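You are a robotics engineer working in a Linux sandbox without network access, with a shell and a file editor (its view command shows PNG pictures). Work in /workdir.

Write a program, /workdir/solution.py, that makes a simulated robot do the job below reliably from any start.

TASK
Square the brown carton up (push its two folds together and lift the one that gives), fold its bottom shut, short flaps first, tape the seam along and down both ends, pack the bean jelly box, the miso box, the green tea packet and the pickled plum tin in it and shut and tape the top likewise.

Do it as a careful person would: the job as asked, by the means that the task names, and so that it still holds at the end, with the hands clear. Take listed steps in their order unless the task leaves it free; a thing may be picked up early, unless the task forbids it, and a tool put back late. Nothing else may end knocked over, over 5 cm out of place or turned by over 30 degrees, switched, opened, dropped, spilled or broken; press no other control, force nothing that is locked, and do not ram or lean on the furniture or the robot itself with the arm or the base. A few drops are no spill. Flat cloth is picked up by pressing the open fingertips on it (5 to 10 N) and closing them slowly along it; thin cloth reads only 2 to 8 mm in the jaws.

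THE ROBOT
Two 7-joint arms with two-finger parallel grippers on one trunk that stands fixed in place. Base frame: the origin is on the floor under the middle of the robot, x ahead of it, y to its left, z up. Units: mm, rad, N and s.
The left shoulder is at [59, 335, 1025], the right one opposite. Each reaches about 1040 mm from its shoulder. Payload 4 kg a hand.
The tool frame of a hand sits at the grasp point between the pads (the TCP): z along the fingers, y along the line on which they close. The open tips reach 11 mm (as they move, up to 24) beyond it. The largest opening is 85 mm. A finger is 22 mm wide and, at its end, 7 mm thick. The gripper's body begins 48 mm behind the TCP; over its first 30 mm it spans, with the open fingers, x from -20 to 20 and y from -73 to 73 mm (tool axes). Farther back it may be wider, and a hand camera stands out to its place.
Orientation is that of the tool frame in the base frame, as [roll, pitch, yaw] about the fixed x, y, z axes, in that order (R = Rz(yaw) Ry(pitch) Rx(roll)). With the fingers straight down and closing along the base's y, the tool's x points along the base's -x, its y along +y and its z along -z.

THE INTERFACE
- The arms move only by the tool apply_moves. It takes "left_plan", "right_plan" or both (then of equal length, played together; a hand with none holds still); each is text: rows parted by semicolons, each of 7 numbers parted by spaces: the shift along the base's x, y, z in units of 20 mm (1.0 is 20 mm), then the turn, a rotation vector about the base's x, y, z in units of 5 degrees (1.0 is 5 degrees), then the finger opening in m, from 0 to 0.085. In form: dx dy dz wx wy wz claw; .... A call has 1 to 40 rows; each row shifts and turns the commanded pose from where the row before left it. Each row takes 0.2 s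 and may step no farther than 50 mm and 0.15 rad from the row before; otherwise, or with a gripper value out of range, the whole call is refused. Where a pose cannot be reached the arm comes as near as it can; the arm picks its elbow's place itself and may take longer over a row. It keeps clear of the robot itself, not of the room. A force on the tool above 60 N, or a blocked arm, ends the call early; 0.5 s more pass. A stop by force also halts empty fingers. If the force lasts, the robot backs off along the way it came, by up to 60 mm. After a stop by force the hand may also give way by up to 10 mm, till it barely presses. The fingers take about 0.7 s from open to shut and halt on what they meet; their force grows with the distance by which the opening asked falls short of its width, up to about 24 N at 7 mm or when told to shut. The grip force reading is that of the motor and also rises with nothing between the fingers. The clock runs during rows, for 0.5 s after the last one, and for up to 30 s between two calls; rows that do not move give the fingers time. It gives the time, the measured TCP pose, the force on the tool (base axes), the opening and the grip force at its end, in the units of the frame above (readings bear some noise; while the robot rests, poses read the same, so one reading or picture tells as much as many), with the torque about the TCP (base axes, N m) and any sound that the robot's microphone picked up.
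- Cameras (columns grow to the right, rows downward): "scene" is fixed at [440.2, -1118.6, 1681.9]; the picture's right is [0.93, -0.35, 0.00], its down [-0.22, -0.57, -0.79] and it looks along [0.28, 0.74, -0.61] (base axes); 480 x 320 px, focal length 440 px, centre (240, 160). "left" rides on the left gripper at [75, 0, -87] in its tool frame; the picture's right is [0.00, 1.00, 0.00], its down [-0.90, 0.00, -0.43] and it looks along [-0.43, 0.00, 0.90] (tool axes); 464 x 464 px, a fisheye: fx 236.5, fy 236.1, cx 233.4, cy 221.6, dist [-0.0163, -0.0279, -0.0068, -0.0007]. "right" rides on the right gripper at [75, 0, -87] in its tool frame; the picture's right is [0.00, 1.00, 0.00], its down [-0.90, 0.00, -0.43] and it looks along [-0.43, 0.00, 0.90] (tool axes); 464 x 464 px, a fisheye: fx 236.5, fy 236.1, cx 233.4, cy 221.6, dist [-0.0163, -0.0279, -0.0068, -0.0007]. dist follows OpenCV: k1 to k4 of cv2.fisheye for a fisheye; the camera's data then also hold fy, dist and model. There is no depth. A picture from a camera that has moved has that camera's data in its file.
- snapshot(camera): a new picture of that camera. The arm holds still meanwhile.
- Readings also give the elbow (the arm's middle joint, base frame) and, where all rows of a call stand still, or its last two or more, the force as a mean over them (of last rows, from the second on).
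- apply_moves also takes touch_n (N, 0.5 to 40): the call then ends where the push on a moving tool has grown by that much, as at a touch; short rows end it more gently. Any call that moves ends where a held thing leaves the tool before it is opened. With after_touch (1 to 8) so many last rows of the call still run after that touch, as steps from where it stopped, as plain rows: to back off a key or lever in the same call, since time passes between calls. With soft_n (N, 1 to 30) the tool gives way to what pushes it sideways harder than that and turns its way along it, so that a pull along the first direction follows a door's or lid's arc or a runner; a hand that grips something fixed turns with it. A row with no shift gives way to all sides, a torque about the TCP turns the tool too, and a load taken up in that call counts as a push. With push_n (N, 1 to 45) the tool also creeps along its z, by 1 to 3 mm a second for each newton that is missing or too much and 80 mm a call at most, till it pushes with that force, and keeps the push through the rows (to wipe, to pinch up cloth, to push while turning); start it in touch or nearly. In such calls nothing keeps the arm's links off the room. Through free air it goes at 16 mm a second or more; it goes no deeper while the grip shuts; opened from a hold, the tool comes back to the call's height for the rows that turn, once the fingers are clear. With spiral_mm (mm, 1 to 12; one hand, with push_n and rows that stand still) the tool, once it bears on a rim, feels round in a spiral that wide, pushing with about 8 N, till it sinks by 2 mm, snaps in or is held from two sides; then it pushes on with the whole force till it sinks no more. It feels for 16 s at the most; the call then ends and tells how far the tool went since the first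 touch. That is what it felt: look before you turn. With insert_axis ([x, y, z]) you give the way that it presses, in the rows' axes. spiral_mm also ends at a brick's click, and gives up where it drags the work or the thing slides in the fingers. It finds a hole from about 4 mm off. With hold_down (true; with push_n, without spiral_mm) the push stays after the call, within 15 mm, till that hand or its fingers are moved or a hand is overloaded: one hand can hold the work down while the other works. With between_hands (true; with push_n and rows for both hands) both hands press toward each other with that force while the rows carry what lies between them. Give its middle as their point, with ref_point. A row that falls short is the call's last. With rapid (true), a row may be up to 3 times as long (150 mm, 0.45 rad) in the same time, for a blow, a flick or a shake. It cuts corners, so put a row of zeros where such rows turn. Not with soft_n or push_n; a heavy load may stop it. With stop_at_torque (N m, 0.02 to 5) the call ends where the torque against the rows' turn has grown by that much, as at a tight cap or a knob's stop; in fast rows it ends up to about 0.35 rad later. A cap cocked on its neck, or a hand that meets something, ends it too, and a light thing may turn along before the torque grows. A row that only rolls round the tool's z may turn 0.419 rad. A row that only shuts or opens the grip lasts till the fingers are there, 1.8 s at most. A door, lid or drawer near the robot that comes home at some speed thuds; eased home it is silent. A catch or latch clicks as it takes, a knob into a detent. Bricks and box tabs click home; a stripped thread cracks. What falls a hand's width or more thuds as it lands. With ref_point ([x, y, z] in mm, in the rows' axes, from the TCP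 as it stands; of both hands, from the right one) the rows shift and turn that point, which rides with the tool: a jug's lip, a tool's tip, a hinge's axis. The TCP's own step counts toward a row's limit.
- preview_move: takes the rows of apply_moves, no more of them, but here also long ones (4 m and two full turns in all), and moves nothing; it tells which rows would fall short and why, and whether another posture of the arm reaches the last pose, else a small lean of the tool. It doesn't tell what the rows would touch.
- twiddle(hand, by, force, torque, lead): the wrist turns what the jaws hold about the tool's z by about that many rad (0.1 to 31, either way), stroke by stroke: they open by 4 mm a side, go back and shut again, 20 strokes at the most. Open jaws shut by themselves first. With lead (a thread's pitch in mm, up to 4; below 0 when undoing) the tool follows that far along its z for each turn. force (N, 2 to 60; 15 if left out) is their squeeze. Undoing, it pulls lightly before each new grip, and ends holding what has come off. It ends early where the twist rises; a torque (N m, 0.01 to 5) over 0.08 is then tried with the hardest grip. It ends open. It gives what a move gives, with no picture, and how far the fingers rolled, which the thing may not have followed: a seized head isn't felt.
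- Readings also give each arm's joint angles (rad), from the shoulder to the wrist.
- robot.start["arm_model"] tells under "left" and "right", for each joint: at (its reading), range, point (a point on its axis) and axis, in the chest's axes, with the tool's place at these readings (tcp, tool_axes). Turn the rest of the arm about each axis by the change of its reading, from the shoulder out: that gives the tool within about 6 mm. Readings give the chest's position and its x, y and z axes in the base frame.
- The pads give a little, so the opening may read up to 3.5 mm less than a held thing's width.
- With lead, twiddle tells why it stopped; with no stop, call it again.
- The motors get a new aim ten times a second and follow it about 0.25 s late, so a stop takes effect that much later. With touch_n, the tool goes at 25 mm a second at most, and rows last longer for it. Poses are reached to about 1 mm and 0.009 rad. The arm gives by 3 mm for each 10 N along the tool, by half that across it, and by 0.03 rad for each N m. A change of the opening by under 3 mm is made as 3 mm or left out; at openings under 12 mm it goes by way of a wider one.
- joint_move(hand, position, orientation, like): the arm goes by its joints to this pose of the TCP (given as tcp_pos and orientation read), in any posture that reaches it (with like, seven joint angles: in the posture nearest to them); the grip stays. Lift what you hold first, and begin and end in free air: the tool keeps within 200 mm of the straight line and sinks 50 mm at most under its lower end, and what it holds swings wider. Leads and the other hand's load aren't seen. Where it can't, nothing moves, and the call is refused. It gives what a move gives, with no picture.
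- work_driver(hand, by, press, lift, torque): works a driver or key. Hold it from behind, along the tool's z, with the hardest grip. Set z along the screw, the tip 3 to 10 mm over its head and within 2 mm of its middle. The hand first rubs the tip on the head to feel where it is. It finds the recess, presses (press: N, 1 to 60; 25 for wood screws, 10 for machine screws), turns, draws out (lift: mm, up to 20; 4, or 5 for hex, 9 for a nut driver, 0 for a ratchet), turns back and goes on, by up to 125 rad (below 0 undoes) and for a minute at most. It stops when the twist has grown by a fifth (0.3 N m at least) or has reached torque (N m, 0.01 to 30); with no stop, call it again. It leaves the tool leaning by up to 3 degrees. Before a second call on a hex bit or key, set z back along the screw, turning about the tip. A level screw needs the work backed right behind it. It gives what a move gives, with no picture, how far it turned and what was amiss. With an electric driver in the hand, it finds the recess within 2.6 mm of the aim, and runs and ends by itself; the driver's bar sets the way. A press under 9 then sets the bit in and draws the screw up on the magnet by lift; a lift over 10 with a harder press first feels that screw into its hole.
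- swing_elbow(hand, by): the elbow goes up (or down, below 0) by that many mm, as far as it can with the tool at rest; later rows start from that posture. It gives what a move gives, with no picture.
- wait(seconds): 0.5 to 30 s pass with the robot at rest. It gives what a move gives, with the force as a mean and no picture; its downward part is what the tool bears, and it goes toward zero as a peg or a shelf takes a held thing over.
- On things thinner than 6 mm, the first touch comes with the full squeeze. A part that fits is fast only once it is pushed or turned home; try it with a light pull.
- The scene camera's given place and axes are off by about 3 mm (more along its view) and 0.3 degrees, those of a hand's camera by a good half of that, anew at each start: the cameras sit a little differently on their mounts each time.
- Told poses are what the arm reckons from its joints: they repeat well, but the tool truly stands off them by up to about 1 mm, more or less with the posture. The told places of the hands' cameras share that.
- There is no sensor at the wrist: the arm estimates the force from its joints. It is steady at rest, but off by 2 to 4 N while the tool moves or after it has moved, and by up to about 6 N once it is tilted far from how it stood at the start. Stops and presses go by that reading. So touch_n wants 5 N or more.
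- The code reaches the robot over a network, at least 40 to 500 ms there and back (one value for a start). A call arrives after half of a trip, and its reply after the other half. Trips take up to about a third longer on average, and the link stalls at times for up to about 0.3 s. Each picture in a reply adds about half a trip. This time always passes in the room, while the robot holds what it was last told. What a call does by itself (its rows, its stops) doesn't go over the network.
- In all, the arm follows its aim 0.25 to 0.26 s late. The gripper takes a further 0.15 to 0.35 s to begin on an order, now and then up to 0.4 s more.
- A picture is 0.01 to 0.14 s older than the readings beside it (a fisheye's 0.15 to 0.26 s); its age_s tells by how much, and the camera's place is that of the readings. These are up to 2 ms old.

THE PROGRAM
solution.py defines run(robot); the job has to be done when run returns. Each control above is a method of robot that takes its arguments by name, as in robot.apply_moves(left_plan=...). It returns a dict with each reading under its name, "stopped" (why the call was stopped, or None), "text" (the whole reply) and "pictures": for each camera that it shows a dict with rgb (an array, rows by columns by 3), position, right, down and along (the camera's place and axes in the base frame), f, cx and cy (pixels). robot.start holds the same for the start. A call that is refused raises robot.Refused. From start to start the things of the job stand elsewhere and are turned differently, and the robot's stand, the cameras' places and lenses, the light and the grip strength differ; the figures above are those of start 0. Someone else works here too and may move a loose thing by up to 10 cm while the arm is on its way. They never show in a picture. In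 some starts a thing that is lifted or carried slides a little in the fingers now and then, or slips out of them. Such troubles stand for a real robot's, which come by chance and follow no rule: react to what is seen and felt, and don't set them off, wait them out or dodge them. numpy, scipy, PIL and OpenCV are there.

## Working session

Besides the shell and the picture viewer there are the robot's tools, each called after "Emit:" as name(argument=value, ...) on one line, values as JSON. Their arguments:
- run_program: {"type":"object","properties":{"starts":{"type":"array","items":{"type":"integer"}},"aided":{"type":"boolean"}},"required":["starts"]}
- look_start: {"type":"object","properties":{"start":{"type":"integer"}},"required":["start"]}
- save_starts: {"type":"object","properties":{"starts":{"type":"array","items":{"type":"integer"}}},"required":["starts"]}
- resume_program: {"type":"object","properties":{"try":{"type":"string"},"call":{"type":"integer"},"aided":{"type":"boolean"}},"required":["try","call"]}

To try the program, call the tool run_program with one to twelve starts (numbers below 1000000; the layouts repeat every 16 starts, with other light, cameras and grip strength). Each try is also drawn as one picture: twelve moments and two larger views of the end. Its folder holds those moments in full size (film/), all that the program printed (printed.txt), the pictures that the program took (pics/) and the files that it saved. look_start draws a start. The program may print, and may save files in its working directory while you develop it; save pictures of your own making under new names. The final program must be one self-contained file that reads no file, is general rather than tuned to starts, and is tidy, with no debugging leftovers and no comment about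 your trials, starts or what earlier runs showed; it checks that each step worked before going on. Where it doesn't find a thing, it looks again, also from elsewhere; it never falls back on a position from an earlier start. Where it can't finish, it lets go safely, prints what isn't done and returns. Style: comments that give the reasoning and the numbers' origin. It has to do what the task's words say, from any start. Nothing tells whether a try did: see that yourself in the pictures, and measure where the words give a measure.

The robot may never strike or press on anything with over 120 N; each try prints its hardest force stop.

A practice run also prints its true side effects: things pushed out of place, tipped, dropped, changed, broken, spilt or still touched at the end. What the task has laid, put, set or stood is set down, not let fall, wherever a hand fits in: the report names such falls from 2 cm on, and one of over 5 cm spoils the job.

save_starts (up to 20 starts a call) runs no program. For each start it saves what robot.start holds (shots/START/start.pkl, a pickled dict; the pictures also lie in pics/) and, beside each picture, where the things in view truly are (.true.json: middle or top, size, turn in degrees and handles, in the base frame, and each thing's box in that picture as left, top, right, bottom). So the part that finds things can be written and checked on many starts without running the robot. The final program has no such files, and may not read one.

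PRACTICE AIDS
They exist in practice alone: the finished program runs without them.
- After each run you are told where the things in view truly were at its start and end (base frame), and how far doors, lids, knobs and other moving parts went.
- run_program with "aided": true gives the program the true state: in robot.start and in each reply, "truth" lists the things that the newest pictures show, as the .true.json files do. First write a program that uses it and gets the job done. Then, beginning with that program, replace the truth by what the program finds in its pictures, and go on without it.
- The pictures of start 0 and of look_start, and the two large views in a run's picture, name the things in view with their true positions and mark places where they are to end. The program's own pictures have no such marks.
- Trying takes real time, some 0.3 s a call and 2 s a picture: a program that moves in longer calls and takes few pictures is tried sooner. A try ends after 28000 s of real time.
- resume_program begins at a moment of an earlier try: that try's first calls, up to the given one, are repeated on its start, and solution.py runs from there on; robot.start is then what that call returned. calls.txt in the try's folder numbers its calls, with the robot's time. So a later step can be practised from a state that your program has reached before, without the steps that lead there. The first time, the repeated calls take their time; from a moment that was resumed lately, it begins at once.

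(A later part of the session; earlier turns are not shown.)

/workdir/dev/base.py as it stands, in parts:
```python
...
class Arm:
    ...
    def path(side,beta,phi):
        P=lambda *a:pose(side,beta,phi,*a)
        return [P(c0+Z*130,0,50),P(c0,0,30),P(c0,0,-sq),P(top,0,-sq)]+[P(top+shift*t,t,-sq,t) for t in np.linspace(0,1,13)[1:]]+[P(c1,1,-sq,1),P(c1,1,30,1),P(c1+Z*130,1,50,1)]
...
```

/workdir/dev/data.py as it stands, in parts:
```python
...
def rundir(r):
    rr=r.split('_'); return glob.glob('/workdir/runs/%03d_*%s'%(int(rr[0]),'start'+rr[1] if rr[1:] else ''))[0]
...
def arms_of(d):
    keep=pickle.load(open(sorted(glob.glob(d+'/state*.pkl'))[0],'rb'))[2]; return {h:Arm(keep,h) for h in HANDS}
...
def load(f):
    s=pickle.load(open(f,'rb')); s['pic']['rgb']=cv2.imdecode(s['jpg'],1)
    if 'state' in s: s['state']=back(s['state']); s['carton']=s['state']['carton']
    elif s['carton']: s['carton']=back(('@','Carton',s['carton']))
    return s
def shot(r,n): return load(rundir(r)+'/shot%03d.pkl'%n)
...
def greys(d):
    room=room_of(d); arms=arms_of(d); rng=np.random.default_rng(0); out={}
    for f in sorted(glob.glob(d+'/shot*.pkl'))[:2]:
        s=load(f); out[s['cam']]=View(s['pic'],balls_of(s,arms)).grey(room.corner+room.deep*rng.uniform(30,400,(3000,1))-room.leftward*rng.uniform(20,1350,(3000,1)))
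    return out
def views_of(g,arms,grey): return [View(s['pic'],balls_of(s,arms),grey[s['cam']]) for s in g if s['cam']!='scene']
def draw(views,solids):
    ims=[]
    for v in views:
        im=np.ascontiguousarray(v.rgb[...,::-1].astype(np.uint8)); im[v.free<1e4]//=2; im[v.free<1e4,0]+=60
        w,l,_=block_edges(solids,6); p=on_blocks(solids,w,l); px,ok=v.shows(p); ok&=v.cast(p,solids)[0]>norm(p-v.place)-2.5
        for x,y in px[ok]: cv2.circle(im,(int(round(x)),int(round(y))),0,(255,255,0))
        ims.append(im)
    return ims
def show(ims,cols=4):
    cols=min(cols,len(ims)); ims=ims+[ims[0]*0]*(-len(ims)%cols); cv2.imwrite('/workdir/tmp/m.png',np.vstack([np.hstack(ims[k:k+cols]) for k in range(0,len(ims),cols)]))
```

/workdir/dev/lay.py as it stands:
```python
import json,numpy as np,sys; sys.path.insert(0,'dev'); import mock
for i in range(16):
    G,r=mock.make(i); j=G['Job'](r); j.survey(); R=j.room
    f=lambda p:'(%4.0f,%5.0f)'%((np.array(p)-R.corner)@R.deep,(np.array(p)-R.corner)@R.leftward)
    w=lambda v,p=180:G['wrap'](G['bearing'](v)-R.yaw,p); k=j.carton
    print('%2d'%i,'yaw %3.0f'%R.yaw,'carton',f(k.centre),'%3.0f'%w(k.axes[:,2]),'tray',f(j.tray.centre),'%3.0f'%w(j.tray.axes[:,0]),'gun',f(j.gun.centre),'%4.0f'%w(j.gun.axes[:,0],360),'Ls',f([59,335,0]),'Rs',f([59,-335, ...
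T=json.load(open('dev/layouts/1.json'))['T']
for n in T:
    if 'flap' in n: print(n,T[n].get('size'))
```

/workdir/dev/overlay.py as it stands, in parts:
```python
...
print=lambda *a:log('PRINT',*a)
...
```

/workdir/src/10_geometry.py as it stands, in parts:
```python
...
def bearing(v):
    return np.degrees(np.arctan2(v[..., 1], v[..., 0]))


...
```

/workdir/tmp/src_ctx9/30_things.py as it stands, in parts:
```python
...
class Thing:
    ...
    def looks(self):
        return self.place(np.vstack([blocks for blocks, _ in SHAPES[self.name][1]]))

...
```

```bash
cd /workdir && cat dev/data.py; sed -n 1,254p src/60_vision.py
```

```text
"""looks of earlier runs: groups of shots taken at one moment, with the truth"""
import sys,glob,pickle,os,json; sys.path.insert(0,'/workdir/dev'); os.environ['OMP_NUM_THREADS']=os.environ['OPENBLAS_NUM_THREADS']='1'
import numpy as np, build, cv2
G={}; exec(compile(build.dev(99,verbose=False,mock=True),'sol','exec'),G); G['find']=G['_find']; globals().update({k:v for k,v in G.items() if not k.startswith('__') and k!='print'})
def rundir(r):
    rr=r.split('_'); return glob.glob('/workdir/runs/%03d_*%s'%(int(rr[0]),'start'+rr[1] if rr[1:] else ''))[0]
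def number(d): return int(d.split('start')[-1])
def arms_of(d):
    keep=pickle.load(open(sorted(glob.glob(d+'/state*.pkl'))[0],'rb'))[2]; return {h:Arm(keep,h) for h in HANDS}
def layout(d): return json.load(open('/workdir/dev/layouts/%d.json'%(number(d)%16)))
def room_of(d):
    r=layout(d)['room']; return Room(np.array(r[0]),r[1])
def back(o):
    if isinstance(o,tuple) and len(o)==3 and isinstance(o[0],str) and o[0]=='@':
        x=object.__new__(G[o[1]]); x.__dict__.update(back(o[2])); return x
    if isinstance(o,dict): return {k:back(v) for k,v in o.items()}
    return o
def load(f):
    s=pickle.load(open(f,'rb')); s['pic']['rgb']=cv2.imdecode(s['jpg'],1)
    if 'state' in s: s['state']=back(s['state']); s['carton']=s['state']['carton']
    elif s['carton']: s['carton']=back(('@','Carton',s['carton']))
    return s
def shot(r,n): return load(rundir(r)+'/shot%03d.pkl'%n)
def groups(d):
    out=[]
    for f in sorted(glob.glob(d+'/shot*.pkl')):
        s=load(f)
        if out and out[-1][-1]['n']==s['n']-1 and s['cam'] not in [o['cam'] for o in out[-1]]: out[-1].append(s)
        else: out.append([s])
    return out
def truth(g):
    T={}
    for s in g: T.update(s['truth'])
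    return T
def as_carton(c): return c
def balls_of(s,arms): return np.vstack([arms[h].balls(s['q'][h],s['gap'][h]) for h in HANDS])
def greys(d):
    room=room_of(d); arms=arms_of(d); rng=np.random.default_rng(0); out={}
    for f in sorted(glob.glob(d+'/shot*.pkl'))[:2]:
        s=load(f); out[s['cam']]=View(s['pic'],balls_of(s,arms)).grey(room.corner+room.deep*rng.uniform(30,400,(3000,1))-room.leftward*rng.uniform(20,1350,(3000,1)))
    return out
def views_of(g,arms,grey): return [View(s['pic'],balls_of(s,arms),grey[s['cam']]) for s in g if s['cam']!='scene']
def draw(views,solids):
    ims=[]
    for v in views:
        im=np.ascontiguousarray(v.rgb[...,::-1].astype(np.uint8)); im[v.free<1e4]//=2; im[v.free<1e4,0]+=60
        w,l,_=block_edges(solids,6); p=on_blocks(solids,w,l); px,ok=v.shows(p); ok&=v.cast(p,solids)[0]>norm(p-v.place)-2.5
        for x,y in px[ok]: cv2.circle(im,(int(round(x)),int(round(y))),0,(255,255,0))
        ims.append(im)
    return ims
def show(ims,cols=4):
    cols=min(cols,len(ims)); ims=ims+[ims[0]*0]*(-len(ims)%cols); cv2.imwrite('/workdir/tmp/m.png',np.vstack([np.hstack(ims[k:k+cols]) for k in range(0,len(ims),cols)]))


# ---------------------------------------------------------------------------------------
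# Seeing
# ---------------------------------------------------------------------------------------

# A tint is (log red/green, log green/blue) less that of the grey mat, which takes out shade and colour cast.
# For each colour, as measured in pictures: its tint's direction, how far that may be off, and its least size.
COLOURS = {"card": (60, 24, 0.16), "orange": (54, 18, 0.3), "red": (-1, 18, 0.28), "purple": (-38, 16, 0.2),
           "green": (136, 36, 0.08), "deep green": (133, 18, 0.3)}
GREY, WOOD = np.array([0.08, 0.12]), np.array([0.21, 0.26])     # the mat itself, to within 0.17; the table's tint


class View:
    """A picture, its camera, and how far along each pixel's ray the robot is in the way."""

    def __init__(self, picture, robot_balls=(), grey=GREY):
        self.rgb = np.asarray(picture["rgb"])[..., :3].astype(np.float32)
        self.place = np.array(picture["position"], float)
        self.axes = np.column_stack([picture[k] for k in ("right", "down", "along")]).astype(float)
        self.focal = np.array([picture["f"], picture.get("fy", picture["f"])])
        self.middle = np.array([picture["cx"], picture["cy"]]) - 0.5    # counted from the first pixel's middle
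        self.dist = np.array(picture["dist"]) if picture.get("model") == "fisheye" else None

        # The cameras squeeze what is nearly white together; the second term draws it apart again.
        smooth = cv2.GaussianBlur(self.rgb, (0, 0), 0.9)
        logs = np.log(smooth + 6) - 0.15 * np.log(1.04 - smooth / 255)
        self.raw_tint = logs[..., :2] - logs[..., 1:]
        self.against(grey)
        # Shadows have edges too, so brightness counts for less than tint.
        features = np.dstack([self.raw_tint, logs.mean(2) / 3])
        self.slopes = np.gradient(features, axis=1), np.gradient(features, axis=0)

        self.free = np.full(self.rgb.shape[:2], 1e4, np.float32)
        for *centre, radius in sorted(robot_balls, key=lambda ball: -norm(ball[:3] - self.place)):
            away, radius = norm(centre - self.place), max(radius + 4, 8)
            if (centre - self.place) @ self.axes[:, 2] > radius + 15:
                pixel = self.project(np.array(centre))[0]
                cv2.circle(self.free, pixel.astype(int), int(1.1 * self.focal[0] * np.arcsin(radius / away)), away - radius, -1)

    def against(self, grey):
        """Works out how much each pixel is like each colour, given the mat's own tint."""
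        self.tint = (self.raw_tint - grey).astype(np.float32)
        size, hue = norm(self.tint), bearing(self.tint)
        self.like = {name: np.clip((width - np.abs(hue - middle)) / 8 + 0.5, 0, 1) * np.clip(1.5 * size / least - 1, 0, 1)
                     for name, (middle, width, least) in COLOURS.items()}
        return self

    def grey(self, points):
        """The camera's colour cast, from points all over the table: the mat's is the common tint that goes with the wood's."""
        pixels, seen = self.shows(points)
        tints = self.sample(self.raw_tint, pixels[seen])
        common = lambda offset, within: (cdist(tints + offset, tints) < within).sum(1)
        return tints[(common(0, 0.025) * (common(WOOD, 0.06) + 5) * (norm(tints - GREY) < 0.2)).argmax()]

    def project(self, points):
        """The pixels of points, and which of them lie in the picture."""
        local = (points - self.place) @ self.axes
        if self.dist is None:
            plane, ahead = local[..., :2] / np.maximum(local[..., 2:], 1), local[..., 2] > 1
        else:
            off = norm(local[..., :2]) + 1e-9
            angle = np.arctan2(off, local[..., 2])
            bent = angle * (1 + np.polyval(np.append(self.dist[::-1], 0), angle ** 2))
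            plane, ahead = local[..., :2] * col(bent / off), angle < 1.06    # beyond, the lens's rim is dark
        pixels = self.middle + self.focal * plane
        return pixels, ahead & (pixels > 1).all(-1) & (pixels < np.array(self.rgb.shape[1::-1]) - 2).all(-1)

    def shows(self, points):
        """The same, but leaving out the points that the robot hides."""
        pixels, seen = self.project(points)
        return pixels, seen & (norm(points - self.place) < self.sample(self.free, pixels, cv2.INTER_NEAREST))

    @staticmethod
    def sample(image, pixels, how=cv2.INTER_LINEAR):
        flat = pixels.reshape(-1, 2).astype(np.float32)
        padded = np.resize(flat, (len(flat) // 1000 + 1, 1000, 2))      # remap takes no very long rows
        values = cv2.remap(image, padded, None, how, borderMode=cv2.BORDER_REPLICATE)
        return values.reshape(-1, *image.shape[2:])[:len(flat)].reshape(*pixels.shape[:-1], *image.shape[2:])

    def likeness(self, pixels, colours):
        """How much the pixels have their colours, which are given along the last axis."""
        like = np.zeros(pixels.shape[:-1])
        for name in set(colours) & set(COLOURS):
            like[..., colours == name] = self.sample(self.like[name], pixels[..., colours == name, :])
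        return like

    def cast(self, points, solids):
        """For the rays through points: how far they go till they meet a block, which that is, and its face's normal."""
        axes = solids[:, 3:12].reshape(-1, 3, 3).astype(np.float32)
        start = apply(flip(axes), self.place - solids[:, :3]).T[:, :, None].astype(np.float32)
        way = axes.transpose(2, 0, 1) @ unit(points - self.place).T.astype(np.float32) + 1e-9
        half = np.copysign(solids[:, 12:].T[:, :, None].astype(np.float32), way)
        enter = (-half - start) / way
        reach = np.where((enter.max(0) < ((half - start) / way).min(0)) & (enter.max(0) > 0), enter.max(0), 1e4)
        first, each = reach.argmin(0), np.arange(len(points))
        return reach[first, each], first, axes[first, :, enter[:, first, each].argmax(0)]


def on_blocks(solids, which, local):
    """Points that are given in their blocks' own frames."""
    return solids[which, :3] + apply(solids[which, 3:12].reshape(-1, 3, 3), local)


def block_edges(solids, step):
    """Points along all edges that aren't very short: their block, their place in its frame, and the edge's direction there."""
    found = []
    for k, half in enumerate(solids[:, 12:]):
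        for axis in np.flatnonzero(half > 2.5):
            count = int(np.ceil(2 * half[axis] / step))
            found += [(k, *np.roll((t, a, b), axis) * half, *np.eye(3)[axis])
                      for t in (2 * np.arange(count) + 1) / count - 1 for a in (-1, 1) for b in (-1, 1)]
    found = np.array(found)
    return found[:, 0].astype(int), found[:, 1:4], found[:, 4:]


class Fit:
    """Lays a model over the edges in some views.

    model(numbers) gives its blocks, and colours one colour for each block. The numbers are
    sought within about spread of those at the start; others are blocks that may hide it.
    """

    OFFSETS = np.arange(-20, 20.1, 0.5)     # mm to either side of an edge of the model

    def __init__(self, views, model, colours, start, spread, others, random):
        self.views, self.model, self.colours, self.others = views, model, np.append(colours, "none"), others
        self.numbers, spread = np.array(start, float), np.array(spread, float)
        solids = model(self.numbers)
        self.edges = block_edges(solids, np.clip(np.ptp(corners(solids), axis=(0, 1)).max() / 22, 5, 14))
        for share, blurs in ((1, (5, 3.5, 2.5, 2)), (0.25, (2, 1.5, 1.5))):
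            slopes, marks = self.marks(spread)
            self.support = self.worth = self.grasp = 0.0
            if len(marks) < 10:
                return
            best, each = np.zeros((1, len(spread))), np.arange(len(marks))
            for k, blur in enumerate(blurs):
                blurred = np.minimum(marks @ np.exp(-(self.OFFSETS[:, None] - self.OFFSETS) ** 2 / (2 * blur ** 2)), 1)
                steps = best[random.integers(len(best), size=500)]
                steps[20:] += random.normal(0, share * 0.5 ** k, (480, len(spread)))
                found = blurred[each, np.clip(np.rint(steps @ slopes * 2).astype(int) + 40, 0, 80)]
                # What the views don't tell stays as it was.
                order = np.argsort(dot(*[steps + (self.numbers - start) / spread] * 2) - found.sum(1))[:12]
                best, found = steps[order], found[order[0]]
            self.numbers = self.numbers + best[:4].mean(0) * spread
        self.support, self.worth = found.mean(), (found - 0.25).sum()
        # How many edge points hold it in the way in which it is least sure; a round thing's turn doesn't count.
        levers = np.array([slope / np.abs(slope).max() for slope in slopes[:3] if np.abs(slope).max() > 1.2])
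        self.grasp = np.linalg.eigvalsh(levers * found @ levers.T)[0]

    def convincing(self, support=0.44):
        """Right fits have 0.44 to 0.9 of their edges borne out; wrong ones that line up with some of them, about 0.35."""
        return self.support > support and self.worth > 12 and self.grasp > 2.5

    def marks(self, spread):
        """For each edge point in view: how each number shifts it, and how well the picture's edges beside it would suit."""
        which, local, direction = self.edges
        solids = self.model(self.numbers)
        points = on_blocks(solids, which, local)
        ways = on_blocks(solids, which, local + direction) - points
        shifts = np.array([on_blocks(self.model(self.numbers + step / 20), which, local) - points for step in np.diag(spread)]) * 20
        everything, slopes, marks = np.vstack([solids, self.others]), [np.zeros((len(spread), 0))], [np.zeros((0, 81))]
        for view in self.views:
            sideways, away = np.cross(ways, unit(points - view.place)), norm(points - view.place)
            use = np.flatnonzero(view.shows(points)[1] & (norm(sideways) > 0.4) & (away > 60) & (away < 800))
            use = use[view.cast(points[use], everything)[0] > away[use] - 2.5]
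            # An edge shows where the rays on its two sides meet different colours, slopes or depths.
            sideways = unit(sideways[use])
            (far, one, face), (other_far, two, other_face) = (view.cast(points[use] + sideways * s, everything) for s in (-1.7, 1.7))
            colours = [self.colours[np.where(f < 1e4, np.minimum(k, len(solids)), -1)] for f, k in ((far, one), (other_far, two))]
            real = (colours[0] != colours[1]) | (colours[0] != "none") & ((np.abs(dot(face, other_face)) < 0.8) | (np.abs(far - other_far) > 25))
            use, sideways = use[real], sideways[real]
            if not len(use):
                continue
            pixels, seen = view.shows(points[use] + self.OFFSETS[:, None, None] * sideways)
            normal = unit(pixels[41] - pixels[39])
            steep = norm(sum(view.sample(slope, pixels) * normal[:, k:k + 1] for k, slope in enumerate(view.slopes)))
            mark = steep ** 2 / (steep ** 2 + 0.015 ** 2) * seen * (steep > np.roll(steep, 1, 0)) * (steep >= np.roll(steep, -1, 0))
            for side, own, beside in ((-1, colours[0][real], colours[1][real]), (1, colours[1][real], colours[0][real])):
                like = view.likeness(pixels + normal * side * 2.5, np.where(own == "none", beside, own))
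                mark *= np.where(own == "none", 1 - 0.5 * like, 0.25 + 0.75 * like)
            slopes.append(dot(shifts[:, use], sideways))
            marks.append(mark.T)
        return np.hstack(slopes), np.vstack(marks)


def likely_places(views, solids, colours, centre, reach, swing, random, count):
    """Distinct shifts (up to reach) and turns about centre (up to swing) that fill the blocks' outline, and no more, with their colours."""
    areas, size = solids[:, 12] * solids[:, 13], norm(level(corners(solids) - centre)).mean() / 2
    which = random.choice(len(solids), 200, p=areas / areas.sum())
    points = on_blocks(solids, which, (solids[which, 12:] + size / 2) * random.uniform(-1, 1, (200, 3)))
    hits = [view.cast(points, solids)[:2] for view in views]
    expected = [(np.where(far < 1e4, 1, -1), np.array(colours)[np.where(far < 1e4, first, which)]) for far, first in hits]

    def rate(moves, some=200):
        placed = centre + level(moves)[:, None] + (points[:some] - centre) @ flip(turn(Z, moves[:, 2]))
        return sum((seen * (view.likeness(pixels, colour[:some]) - 0.5)) @ sign[:some]
                   for view, (sign, colour) in zip(views, expected) for pixels, seen in [view.shows(placed)])

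    moves = random.uniform(-1, 1, (4000, 3)) * (reach, reach, swing)
    rates, chosen = rate(moves, 70), []
    for _ in range(count):
        best = moves[rates.argmax()]
        rates[norm((moves - best) * (1, 1, np.radians(size))) < 0.7 * size] = -np.inf
        for step in size / np.array([4, 6, 10, 16]):
            tries = best + np.vstack([0 * Z, random.normal(0, step, (40, 3)) * (1, 1, np.degrees(1 / size))])
            best = tries[rate(tries).argmax()]
        chosen.append(best)
    return chosen


def find(views, guesses, others, reach, swing, random):
    """The thing that suits the pictures best, and its fit: one of the guesses, shifted up to reach and turned up to swing."""
    def fit(guess, numbers):
        found = Fit(views, lambda n: guess.moved(n).looks(), guess.colours, numbers, (8, 8, 5, 3), others, random)
        return guess.moved(found.numbers), found

    tried = []
    for guess in guesses:
        moves = likely_places(views, guess.looks(), guess.colours, guess.centre, reach, swing, random, 6)
        tried += [fit(guess, (*move, 0)) for move in [0 * Z] + moves]
    # A second fit starts with the right edges in sight, and is no longer drawn toward a poor start.
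    expected, *rivals = (fit(thing, np.zeros(4)) for thing, _ in tried[:1] + sorted(tried[1:], key=lambda t: -t[1].worth)[:3])
    rival = max(rivals, key=lambda t: t[1].worth)
    return expected if expected[1].worth > 0.87 * rival[1].worth else rival


def find_room(views):
    """The table's front edge and its end at the side wall.

    The wood is a warmer colour than floor and wall, so in a view from above the two lines are
    those, square to each other, across which the warmth rises the most.
    """
    step, best = 5, (0, None)
    grid = vec(*np.meshgrid(np.arange(-300, 1500, step), np.arange(-1200, 1200, step), indexing="ij"), TABLE)
    rise, count = 0, 0
    for view in views:
        pixels, seen = view.project(grid)
        colour = cv2.GaussianBlur(view.sample(view.rgb, pixels), (0, 0), 1) + 8
        seen = cv2.erode(seen.astype(np.uint8), np.ones((7, 7)))
        warmth = np.clip(np.log(colour[..., 0] / colour[..., 2]), 0.2, 0.65)
        rise, count = rise + np.stack(np.gradient(warmth), -1) * col(seen), count + seen
    rise = (rise / col(np.maximum(count, 1))).astype(np.float32)
    depth, left = np.meshgrid(np.arange(300, 1250, step), np.arange(-800, 900, step), indexing="ij")
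    for yaw in np.arange(-60, 60.1, 1.0):
        deep, leftward = heading(yaw)[:2], heading(yaw + 90)[:2]
        cells = (col(depth) * deep + col(left) * leftward - grid[0, 0, :2]) / step
        turned = cv2.remap(rise, cells[..., ::-1].astype(np.float32), None, cv2.INTER_LINEAR)
        front = np.clip(turned @ deep, -0.03, 0.03)[:80].sum(1)
        row = front.argmax()
        wall = np.clip(-turned @ leftward, -0.03, 0.03)[row:row + 150, 200:].sum(0)
        if front[row] + wall.max() > best[0]:
            best = front[row] + wall.max(), Room(heading(yaw) * depth[row, 0] + heading(yaw + 90) * left[0, 200 + wall.argmax()], yaw)
    return best[1]
```

```bash
cd /workdir && cat > tmp/a1.py <<'E'
import sys; sys.path.insert(0,'dev')
from data import *
for n in (41,42,44,45,48,49,52,53,55,56,59):
    try: s=shot('59_312',n)
    except Exception as e: print(n,e); continue
    st=s['state']; print(n,s['cam'],np.round(st['carton'].centre,1),round(bearing(st['carton'].axes[:,0]),1),{k[:6]:(np.round(t.centre[:2]).astype(int).tolist(),int(bearing(t.axes[:,0]))) for k,t in st['things'].items()})
d=rundir('59_312'); arms=arms_of(d); gr=greys(d); ims=[]
for g in ([41,42],[44,45]):
    g=[shot('59_312',n) for n in g]; st=g[-1]['state']
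    ims+=draw(views_of(g,arms,gr),np.vstack([t.looks() for t in [st['carton'],*st['things'].values()]]))
show(ims)
E
python3 tmp/a1.py
```

```text
41 left [ 271.2 -500.1  745.8] 45.2 {'tape g': ([165, -836], -50), 'tray': ([595, -330], -57), 'bean j': ([665, -284], -56), 'miso b': ([579, -293], -57), 'green ': ([510, -338], -57), 'pickle': ([593, -398], -76)}
42 right [ 271.2 -500.1  745.8] 45.2 {'tape g': ([165, -836], -50), 'tray': ([595, -330], -57), 'bean j': ([665, -284], -56), 'miso b': ([579, -293], -57), 'green ': ([510, -338], -57), 'pickle': ([593, -398], -76)}
44 left [ 272.5 -500.8  745.8] 45.4 {'tape g': ([165, -836], -50), 'tray': ([596, -329], -57), 'bean j': ([665, -284], -56), 'miso b': ([581, -292], -56), 'green ': ([512, -337], -57), 'pickle': ([593, -398], -76)}
45 right [ 272.5 -500.8  745.8] 45.4 {'tape g': ([165, -836], -50), 'tray': ([596, -329], -57), 'bean j': ([665, -284], -56), 'miso b': ([581, -292], -56), 'green ': ([512, -337], -57), 'pickle': ([593, -398], -76)}
48 left [ 272.3 -501.3  745.8] 45.5 {'tape g': ([165, -836], -50), 'tray': ([596, -328], -56), 'bean j': ([665, -284], -56), 'miso b': ([581, -292], -57), 'green ': ([503, -341], -55), 'pickle': ([593, -396], -76)}
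49 right [ 272.3 -501.3  745.8] 45.5 {'tape g': ([165, -836], -50), 'tray': ([596, -328], -56), 'bean j': ([665, -284], -56), 'miso b': ([581, -292], -57), 'green ': ([503, -341], -55), 'pickle': ([593, -396], -76)}
52 left [ 272.6 -500.4  745.8] 45.4 {'tape g': ([165, -836], -50), 'tray': ([596, -329], -57), 'bean j': ([665, -284], -56), 'miso b': ([581, -292], -57), 'green ': ([512, -337], -57), 'pickle': ([593, -396], -76)}
53 right [ 272.6 -500.4  745.8] 45.4 {'tape g': ([165, -836], -50), 'tray': ([596, -329], -57), 'bean j': ([665, -284], -56), 'miso b': ([581, -292], -57), 'green ': ([512, -337], -57), 'pickle': ([593, -396], -76)}
55 left [ 272.5 -500.7  745.8] 45.4 {'tape g': ([165, -836], -50), 'tray': ([597, -329], -57), 'bean j': ([665, -284], -56), 'miso b': ([581, -292], -57), 'green ': ([512, -337], -57), 'pickle': ([593, -396], -76)}
56 right [ 272.5 -500.7  745.8] 45.4 {'tape g': ([165, -836], -50), 'tray': ([597, -329], -57), 'bean j': ([665, -284], -56), 'miso b': ([581, -292], -57), 'green ': ([512, -337], -57), 'pickle': ([593, -396], -76)}
59 left [ 272.2 -501.8  745.8] 45.4 {'tape g': ([165, -836], -50), 'tray': ([597, -327], -56), 'bean j': ([665, -284], -56), 'miso b': ([580, -292], -56), 'green ': ([502, -342], -56), 'pickle': ([592, -396], -76)}
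```

View /workdir/tmp/m.png

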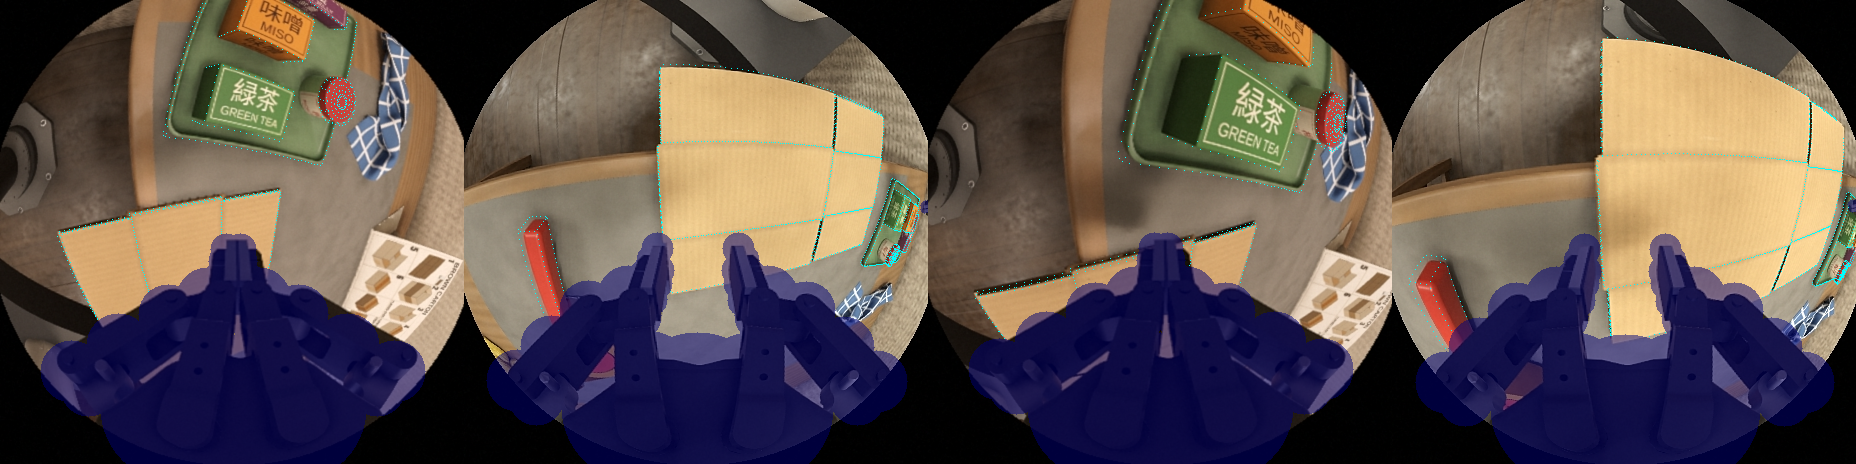

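```bash
cd /workdir && cat > tmp/a2.py <<'E'
import sys; sys.path.insert(0,'dev')
from data import *
s=shot('59_312',41); print(s['truth']['green tea packet'])
E
python3 tmp/a2.py; for s in 307 315; do echo "### $s"; awk '/^== [0-9]/{on=($2>=5)} /spot|^room/{print} on' runs/059_*start$s/log.txt | cut -c1-260 | head -50; done; python3 dev/lay.py
```

```text
{'name': 'green tea packet', 'centre': [510.0, -338.0, 762.0], 'size': [75.0, 48.0, 36.0], 'yaw': -57.0, 'tilt': 0, 'foot_top_z': [744.0, 780.0]}
### 307
room [703.6 -74.2 740. ] -45.0 {'left': array([0. , 0.1], dtype=float32), 'right': array([0.1, 0.1], dtype=float32)}
   spot [ 307.6 -625.8  740. ] -30.0
== 5 fold the bottom's short flaps and a long one  call 85  t=229
 plan fold a short flap =1.00 1.00 0s ['r az134 ln9']
   see_carton carton call 90 moved 1mm 0deg err [ 0 -2  0] 0deg skew 92.1/89.7 0.49/104/47.6
   92   246 fold      R e[0 0 1] F[-2  1  3] g0 
   see_flaps carton call 96 moved 7mm 1deg err [ 3 -5  0] 0deg skew 90.9/90.5 0.49/104/47.6
 plan fold a short flap =1.00 0.93>1.00 1s ['r az-79 ln15']
   see_carton carton call 99 moved 2mm 1deg err [ 3 -4  0] 1deg skew 89.3/90.5 0.54/139/61.0
  101   272 fold      R e[0 0 0] F[ 2 -1  6] g0 
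   see_flaps carton call 105 moved 1mm 1deg err [ 3 -4  0] 0deg skew 90.9/91.1 0.54/139/61.0
 PLAN FAIL fold a long flap ['-1.06>-1.37>-0.84', '-1.78>-0.88>-0.35>-0.26']
      why: -0.84 apart fold13 link7-link0 ; -0.75 l fold16 link7 s10 ; -0.03 l reach fold13
      why: -0.26 l fold16 link3 s7 ; -0.13 apart fold13 link7-link0 ; 0.13 l reach fold13
FAILED 5 fold the bottom's short flaps and a long one call 105 NoWay('no way to fold a long flap') 
PRINT As I went to fold the bottom's short flaps and a long one: no way to fold a long flap.
== 5 fold the bottom's short flaps and a long one  call 107  t=314 AGAIN
 PLAN FAIL fold a long flap ['-0.52>-1.13>-0.64>-0.86', '-1.12>-0.04>-0.03>-0.03']
      why: -0.52 apart fold14 link7-link0 ; -0.30 l hold43 link7 s10 ; -0.30 l reach fold14
      why: -0.03 l fold16 link7 s10 ; 0.12 l reach fold13 ; 0.23 apart fold13 link7-link0
FAILED 5 fold the bottom's short flaps and a long one call 107 NoWay('no way to fold a long flap') 
PRINT As I went to fold the bottom's short flaps and a long one: no way to fold a long flap.
== 5 fold the bottom's short flaps and a long one  call 107  t=314 AGAIN
 PLAN FAIL fold a long flap ['-0.32>-0.20>-0.49>-0.37', '-1.59>-1.23>-0.56>-0.77']
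      why: -0.20 l spread42 link7 s10 ; -0.14 l ease fold13[ 1.4  1.3 -1.   0.3  1.6  0.9  3.1] ; -0.08 apart fold14 link7-link0
      why: -0.56 l fold15 link7 s10 ; -0.01 l reach fold13 ; 0.02 apart fold13 link7-link0
FAILED 5 fold the bottom's short flaps and a long one call 107 NoWay('no way to fold a long flap') 
PRINT As I went to fold the bottom's short flaps and a long one: no way to fold a long flap.
== 5 fold the bottom's short flaps and a long one  call 107  t=314 AGAIN
 PLAN FAIL fold a long flap ['-0.35>-0.92>-0.65>-0.75', '-0.92>-1.46>-0.40>-0.40']
      why: -0.35 l spread42 link7 s10 ; -0.26 apart hold43 link7-link0 ; -0.18 l reach fold13
      why: -0.40 l hold43 link7 s10 ; -0.36 apart fold14 link7-link0 ; 0.09 l reach fold14
FAILED 5 fold the bottom's short flaps and a long one call 107 NoWay('no way to fold a long flap') 
PRINT As I went to fold the bottom's short flaps and a long one: no way to fold a long flap.
PRINT Not done: fold the bottom's short flaps and a long one; fold its last flap; tape the bottom; put the tape gun back and check the seam; turn the carton over; put it in place; pack the bean jelly box; pack the miso box; pack the green tea packet; pack the 
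== END call 107 t=314 {'rip': 0, 'snap': 0}
### 315
room [ 68.8 698.9 740. ] 44.0 {'left': array([0. , 0.1], dtype=float32), 'right': array([0.1, 0.1], dtype=float32)}
   spot [654.8 236.1 740. ] -30.0
== 5 fold the bottom's short flaps and a long one  call 57  t=201
 plan fold a short flap =0.43 -0.34>0.25>0.25>0.39>0.37>0.35 0.23>0.34>0.34>0.37>0.37>0.43 7s ['l az-118 ln34']
      why: 0.43 l reach start0 ; 0.47 l still fold6 link6 ; 0.93 l fold11 [  58   34 -152] s13
   65   225 fold      L e[0 0 1] F[0 2 2] g0 
   see_flaps carton call 69 moved 1mm 2deg err [-2 -3  0] 0deg skew 88.5/89.5 0.50/111/42.4
 plan fold a short flap =1.00 1.00 3s ['l az-150 ln22']
   74   253 fold      L e[1 0 1] F[-1 -1  2] g0 
   see_flaps carton call 78 moved 3mm 1deg err [-2 -3  0] 0deg skew 88.5/90.3 0.56/175/60.0
 PLAN FAIL fold a long flap ['-1.83>-0.87>-0.94', '0.13>0.02>-0.01>0.08>-0.05']
      why: -0.87 apart fold14 [   0    0 -205]-[  58   34 -152] ; 0.08 l reach catch3 ; 0.51 l ease catch3[ 0.2  1.1 -0.3  0.4  0.5  1.9 -1.3]
      why: 0.13 apart fold14 [-42  15 -93]-[ -6 -10 -16] ; 0.90 l catch3 [ -7 -46   7] s22 ; 1.00 r ease fold13[ 0.8  1.1 -0.6  0.8  1.5  1.3  2.6]
FAILED 5 fold the bottom's short flaps and a long one call 78 NoWay('no way to fold a long flap') 
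PRINT As I went to fold the bottom's short flaps and a long one: no way to fold a long flap.
== 5 fold the bottom's short flaps and a long one  call 80  t=309 AGAIN
 PLAN FAIL fold a long flap ['-1.48>-0.85>-0.76>-0.67', '-0.65>-0.54>-0.65>-0.43']
      why: -0.67 apart fold13 [   0    0 -165]-[  7  55 -63] ; 0.09 l reach catch3 ; 0.53 l ease catch3[ 0.2  1.1 -0.2  0.4  0.5  1.9 -1.3]
      why: -0.43 apart fold13 [-42 -15 -93]-[ -7  25 -27] ; 0.94 l catch3 [ -7 -46   7] s22
FAILED 5 fold the bottom's short flaps and a long one call 80 NoWay('no way to fold a long flap') 
PRINT As I went to fold the bottom's short flaps and a long one: no way to fold a long flap.
== 5 fold the bottom's short flaps and a long one  call 80  t=309 AGAIN
 PLAN FAIL fold a long flap ['-0.72>-0.43>-0.28>-0.32', '-0.77>-0.65>-0.61>-0.72']
      why: -0.28 apart fold13 [   0    0 -165]-[-42 -15 -93] ; 0.10 l reach catch3 ; 0.51 l ease catch3[ 0.2  1.1 -0.3  0.4  0.5  1.9 -1.3]
      why: -0.61 apart fold13 [-42 -15 -93]-[ -7  25 -27] ; 0.94 l catch3 [ -7 -46   7] s22
FAILED 5 fold the bottom's short flaps and a long one call 80 NoWay('no way to fold a long flap') 
PRINT As I went to fold the bottom's short flaps and a long one: no way to fold a long flap.
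== 5 fold the bottom's short flaps and a long one  call 80  t=309 AGAIN
 plan fold a long flap =0.34 -0.48>0.07>0.03>-0.09>-0.02 0.16>0.30>0.23>0.27>0.34>0.20 34s ['l az-116 ln10', 'r az-124 ln45']
      why: 0.34 apart fold13 [   0    0 -250]-[  58   34 -152] ; 0.92 l catch3 [ -7 -46   7] s22 ; 0.96 r reach fold13
   88   353 over      L e[0 0 0] F[2 2 1] g85 
   89   357 catch+spa L e[0 0 1] F[ 0 -1  4] g85 
   93   366 fold      R e[0 0 0] F[ 2 -1  1] g0 
   94   367 press     R e[ 1 -1  1] F[ 2 -2  3] g0 
   95   370 withdraw  L e[0 0 1] F[ 2 -1 -2] g85 
CRASH k)
                  ~~~~^^^^^^^
  File "solution.py", line 2501, in save
    if not MOCK: pickle.dump((k,state(job),{x:job.bot.robot.start[x] for x in('arm_model','chest position','chest axes')}),open('state%02d.pkl'%(name or k),'wb'))
                 ~~~~~~~~~~~^^^^^^^^^^^^^^^^^^^^^^^^^^^^^^^^^^^^^^^^^^^^^^^^^^^^^^^^^^^^^^^^^^^^^^^^^^^^^^^^^^^^^^^^^^^^^^^^^^^^^^^^^^^^^^^^^^^^^^^^^^^^^^^^^^^^^^
_pickle.PicklingError: Can't pickle <class '<run_path>.Plan'>: import of module '<run_path>' failed
Traceback (most recent call last):
  File "/workdir/dev/lay.py", line 6, in <module>
    print('%2d'%i,'yaw %3.0f'%R.yaw,'carton',f(k.centre),'%3.0f'%w(k.axes[:,2]),'tray',f(j.tray.centre),'%3.0f'%w(j.tray.axes[:,0]),'gun',f(j.gun.centre),'%4.0f'%w(j.gun.axes[:,0],360),'Ls',f([59,335,0]),'Rs',f([59,-335,0]))
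                                                                                         ^^^^^^
AttributeError: 'Job' object has no attribute 'tray'
```

```bash
cd /workdir && cat src/20_body.py
```

```text
# ---------------------------------------------------------------------------------------
# The robot's body, as balls: rows of x, y, z, radius, and the room that is wanted round it.
# ---------------------------------------------------------------------------------------

TIP_WIDTH, TIP_THICK = 22.0, 7.3
WRIST = 310.0               # from the wrist's centre to the TCP, by the arm model
REACH = (245.0, 728.0)      # from the shoulder to the wrist's centre, at the elbow's two limits
BENT = 0.42                 # joint_move goes past a straight wrist, but stops at none that is bent by much less (rad)


def tip_reach(gap):
    """How far the tips stand beyond the TCP: 11 mm when open, 23.5 when shut, on an arc."""
    return np.interp(gap, [0, 20, 40, 60, 85], [23.5, 23.3, 22, 18.5, 11])


# Tool frame. The camera's outer face (x = 96) and the box opposite (x = -52.5) were measured
# by touch, the rest in pictures of the hand.
HAND_BODY = np.array(
    [(0, y, -64, 19, 10) for y in (-18, 0, 18)]
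    + [(0, 0, -102, 34, 14), (0, 0, -130, 38, 16), (0, 0, -165, 44, 20), (56, 0, -112, 17, 14)]
    + [(x, y, z, 9, 10) for x, z in ((70, -90), (87, -91), (87, -107)) for y in (-12, 12)]
    + [(-42, y, z, 10.5, 10) for y in (-15, 15) for z in (-93, -110)]
    + [(x, y, -152, 24, 14) for x, y in ((58, -34), (58, 0), (58, 34), (28, -28), (28, 28))]
    + [(0, 0, z, 47, 25) for z in (-205, -250)], float)


def hand_balls(gap):
    """The hand at an opening. The tips' balls are mere points, as tips are meant to touch."""
    end, pad = tip_reach(gap), gap / 2 + TIP_THICK / 2
    crank = np.interp(gap, [0, 40, 60, 85], [39, 18, 8, -7])    # the linkage's first link, 32 mm long
    knuckle, knuckle_z = 30.6 + 31.7 * cosd(crank), -83.5 + 31.7 * sind(crank)
    joint, joint_z = gap / 2 + 25, end - 51
    finger = [(7.3, pad, end - 3.7, 0, 3.6), (7.3, pad, end - 15, 2, 3.6), (7.3, pad + 1, end - 28, 4, 3.6),
              (6, pad + 7, end - 40, 8, 5), (7, joint, joint_z, 7, 7),
              (7, (joint + knuckle) / 2, (joint_z + knuckle_z) / 2, 7, 8), (7, knuckle, knuckle_z, 7, 8)]
    both = [(sx * x, sy * y, z, r, room) for x, y, z, r, room in finger for sx in (-1, 1) for sy in (-1, 1)]
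    return np.vstack([both, HAND_BODY])


# The links: (from joint, to joint, share of the way, radius, room). The elbow wants the most
# room, since the robot picks its place itself and may differ a little from the plan.
LINKS = np.array([(1, 3, 0.4, 52, 25), (1, 3, 0.6, 48, 30), (1, 3, 0.8, 52, 40), (1, 3, 1.0, 64, 45),
                  (3, 5, 0.3, 50, 40), (3, 5, 0.55, 48, 35), (3, 5, 0.8, 48, 30), (3, 5, 1.0, 55, 30)])


class Arm:
    """One arm's kinematics, for many postures at once."""

    def __init__(self, start, hand):
        model = start["arm_model"][hand]
        chest = np.array(start["chest position"], float)
        axes = Rotation.from_matrix(np.array(start["chest axes"], float).T).as_matrix()
        self.at = np.array(model["at"])
        self.low, self.high = np.array(model["range"]).T
        self.points = np.array(model["point"]) @ axes.T + chest
        self.axes = unit(np.array(model["axis"]) @ axes.T)
        self.tcp = axes @ np.array(model["tcp"]) + chest
        self.tool = axes @ Rotation.from_matrix(np.array(model["tool_axes"]).T).as_matrix()
        self.shoulder = self.points[1]
        self.load = np.zeros((0, 5))    # what the hand holds, as balls in the tool frame

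    def forward(self, q):
        """The TCP, the tool's axes, and a point on and the direction of each joint's axis."""
        spins = turn(self.axes, np.degrees(q - self.at))
        spin, shift = np.tile(np.eye(3), (len(q), 1, 1)), np.zeros((len(q), 3))
        points, axes = np.empty((2, len(q), 7, 3))
        for i in range(7):
            points[:, i], axes[:, i] = spin @ self.points[i] + shift, spin @ self.axes[i]
            spin = spin @ spins[:, i]
            shift = points[:, i] - spin @ self.points[i]
        return spin @ self.tcp + shift, spin @ self.tool, points, axes

    def track(self, q, place, tool, rounds, damping=1e-4):
        """Goes to a pose with the least joint motion, as the robot does in its rows.

        Gives the postures, what is left of the error (mm; a rad counts as 300), and the joints' places.
        """
        for left in range(rounds, -1, -1):
            now, axes, points, joint_axes = self.forward(q)
            spin = tool @ flip(axes)
            skew = (spin - flip(spin))[:, [2, 0, 1], [1, 2, 0]] / 2
            angle = np.arctan2(norm(skew), (np.trace(spin, axis1=1, axis2=2) - 1) / 2)
            error = np.hstack([(place - now) / 1000, 0.3 * skew * col(angle / (norm(skew) + 1e-9))])
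            if not left:
                return q, norm(error) * 1000, points
            jac = np.concatenate([np.cross(joint_axes, now[:, None] - points) / 1000, joint_axes * 0.3], 2)
            step = apply(jac, np.linalg.solve(flip(jac) @ jac + damping * np.eye(6), col(error))[..., 0])
            q = q + step * np.minimum(1, 0.6 / (np.abs(step).max(1, keepdims=True) + 1e-9))

    def stretch(self, place, tool):
        """How well a pose lies within reach: 1 is comfortable, 0 is at the limit."""
        span = norm(place - WRIST * tool[..., 2] - self.shoulder)
        return np.minimum((REACH[1] - span) / 30, (span - REACH[0]) / 40)

    def ease(self, q, through=False):
        """The same for the joints' limits and the straight postures, which the robot doesn't like to pass."""
        limits = np.delete(np.minimum(q - self.low, self.high - q), 3, 1) / (0.4, 0.3, 0.4, 0.4, 0.2, 0.5)
        return np.min([limits.min(1), np.abs(q[:, 5]) / 0.3 + through, q[:, 1] / 0.15, q[:, 3] / 0.15], 0)

    @staticmethod
    def elbow_rise(points):
        """How far the elbow stands above the line from shoulder to wrist. joint_move shuns less than 35 mm."""
        line, upper = unit(points[:, 5] - points[:, 1]), points[:, 3] - points[:, 1]
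        return upper[:, 2] - line[:, 2] * dot(upper, line)

    def hand(self, gap):
        return np.vstack([hand_balls(gap), self.load])

    @staticmethod
    def links(points):
        a, b = LINKS[:, :2].astype(int).T
        return points[:, a] + (points[:, b] - points[:, a]) * LINKS[:, 2:3]

    def body(self, q, gap):
        """The centres of all balls for each posture (links first), and their radius and room."""
        place, tool, points, _ = self.forward(q)
        hand = self.hand(gap)
        centres = np.concatenate([self.links(points), place[:, None] + hand[:, :3] @ flip(tool)], 1)
        return centres, np.vstack([LINKS[:, 3:], hand[:, 3:]])

    def balls(self, q, gap):
        """One posture, as rows of x, y, z, radius."""
        centres, sizes = self.body(q[None], gap)
        return np.hstack([centres[0], sizes[:, :1]])


def aim(azimuth, lean, roll=0):
    """Tool axes for a hand that leans from upright toward an azimuth.

    With no roll the fingers close along a level line and the camera is on the upper side.
    """
    upright = np.column_stack([-X, Y, -Z])
    return turn(Z, azimuth) @ turn(Y, lean) @ upright @ turn(Z, roll)


def touch(point, tool, gap, toward, finger=0):
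    """The pose in which the tips, going toward a direction, first meet something at a point.

    finger is +1 or -1 for the one finger on that side of the tool's y, or 0 for both.
    Within 5 degrees of flat, the middle of an edge counts instead of its corner.
    """
    lead = np.clip(12 * apply(flip(tool), toward), -1, 1)
    middle = finger * (gap + TIP_THICK) / 2
    half = np.where(finger == 0, gap / 2 + TIP_THICK, TIP_THICK / 2)
    corner = vec(lead[..., 0] * TIP_WIDTH / 2, middle + lead[..., 1] * half, tip_reach(gap))
    return Pose(point - apply(tool, corner), tool, gap)


class Pose:
    """A hand's place, axes and opening.

    press is added to the place only when the move is made: the arm is springy (about
    0.75 mm for each N), so aiming past a surface sets the force on it.
    """

    def __init__(self, place, tool, gap, press=np.zeros(3)):
        self.place, self.tool, self.gap, self.press = place, tool, gap, press

    def __add__(self, shift):
        return Pose(self.place + shift, self.tool, self.gap, self.press)

    def __sub__(self, shift):
        return self + -shift

    def pressing(self, press):
        return Pose(self.place, self.tool, self.gap, press)

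    def opened(self, gap):
        return Pose(self.place, self.tool, gap, self.press)

    def back(self, length):
        """Drawn back along the fingers."""
        return self - self.tool[..., 2] * length

    def carried(self, spin, start, end):
        """Moved with a thing that turns by spin while its point start goes to end."""
        return Pose(end + apply(spin, self.place - start), spin @ self.tool, self.gap, apply(spin, self.press))
```

```bash
cd /workdir && for d in runs/05[3-9]_*; do echo "$(echo $d | sed 's/.*start//') $(grep -h '^room' $d/log.txt | cut -d'{' -f1) $(grep -h ' spot' $d/log.txt)"; done | sort -n | uniq | awk '{print ($1%16), $0}' | sort -n | cut -c1-100; ls shots | tr '\n' ' '; ls shots/200 shots/200/pics; python3 -c "
import json; L=json.load(open('dev/layouts/3.json')); print(L.keys(), L['room'], list(L['T']))
T=json.load(open('shots/200/pics/000_scene.true.json')); print(type(T), [t['name'] for t in (T if isinstance(T,list) else T['things'])])"
```

```text
0 112 room [490. 485. 740.] 0.0     spot [ 610. -115.  740.] -42.0
3 115 room [695.2 -79.3 740. ] -46.0     spot [ 368.6 -561.6  740. ] -18.0
3 131 room [700.  -70.7 740. ] -45.0     spot [ 367.7 -572.8  740. ] -21.0
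3 307 room [703.6 -74.2 740. ] -45.0     spot [ 307.6 -625.8  740. ] -30.0
4 100 room [505.3 586.3 740. ] -1.0     spot [615.   -5.7 740. ] -30.0
4 308 room [500.4 591.4 740. ] -1.0     spot [609.9 -10.6 740. ] -30.0
5 101  
5 101 room [490. 490. 740.] 0.0     spot [ 610. -130.  740.] -45.0
5 309 room [503.8 501.3 740. ] -1.0     spot [ 613.  -120.7  740. ] -42.0
6 102  
6 102 room [490. 480. 740.] 0.0     spot [ 610. -140.  740.] -45.0
7 103 room [490. 475. 740.] 0.0     spot [ 610. -115.  740.] -42.0
8 104 room [667.6 -43.5 740. ] -46.0     spot [ 355.3 -511.9  740. ] -12.0
8 312 room [654.1 -31.8 740. ] -45.0     spot [ 350.  -505.6  740. ] -12.0
9 105 room [490. 495. 740.] 0.0     spot [ 610. -155.  740.] -48.0
9 9 room [490. 490. 740.] 0.0     spot [ 610. -150.  740.] -48.0
10 106 room [ 40.1 678.2 740. ] 44.0     spot [612.2 229.8 740. ] -30.0
10 122 room [ 50.4 660.4 740. ] 44.0     spot [608.6 226.3 740. ] -30.0
11 107 room [ 72.5 709.5 740. ] 44.0     spot [651.5 253.8 740. ] -30.0
11 315 room [ 68.8 698.9 740. ] 44.0     spot [654.8 236.1 740. ] -30.0
12 108 room [661.1 -38.9 740. ] -45.0     spot [ 328.8 -540.9  740. ] -18.0
12 300 room [677.4 -52.  740. ] -47.0     spot [ 327.8 -542.1  740. ] -18.0
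13 109 room [127.  699.6 740. ] 43.0     spot [657.1 277.8 740. ] -33.0
13 125 room [ 78.2 631.6 740. ] 44.0     spot [622.5 211.9 740. ] -30.0
13 301 room [ 81.7 628.  740. ] 44.0     spot [619.  215.5 740. ] -30.0
14 110 room [495. 490. 740.] 0.0     spot [ 615. -140.  740.] -45.0
14 302 room [490. 490. 740.] 0.0     spot [ 610. -130.  740.] -45.0
0 1 10 11 12 13 14 15 2 200 201 202 203 204 205 206 207 208 209 210 211 212 213 214 215 216 217 218 219 3 4 5 6 7 8 9 shots/200:
pics
start.pkl

shots/200/pics:
000_left.json
000_left.png
000_left.true.json
000_right.json
000_right.png
000_right.true.json
000_scene.json
000_scene.png
000_scene.true.json
dict_keys(['T', 'room']) [[692.0, -78.0, 740], -45.0] ['brown carton', 'bean jelly box', 'brown carton inside', 'miso box', 'green tea packet', 'pickled plum tin', 'brown carton left wall', 'brown carton left top flap', 'brown carton front top flap', 'brown carton left bottom flap', 'brown carton front bottom flap', 'brown carton back wall', 'brown carton back top flap', 'brown carton back bottom flap', 'brown carton right wall', 'brown carton right top flap', 'red tape gun', 'green tray']
<class 'dict'> ['bean jelly box', 'brown carton inside', 'miso box', 'green tea packet', 'pickled plum tin', 'brown carton left wall', 'brown carton left top flap', 'brown carton left bottom flap', 'brown carton front top flap', 'brown carton front bottom flap', 'brown carton back wall', 'brown carton back top flap', 'brown carton back bottom flap', 'green tray', 'tea towel', 'brown carton right bottom flap']
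```

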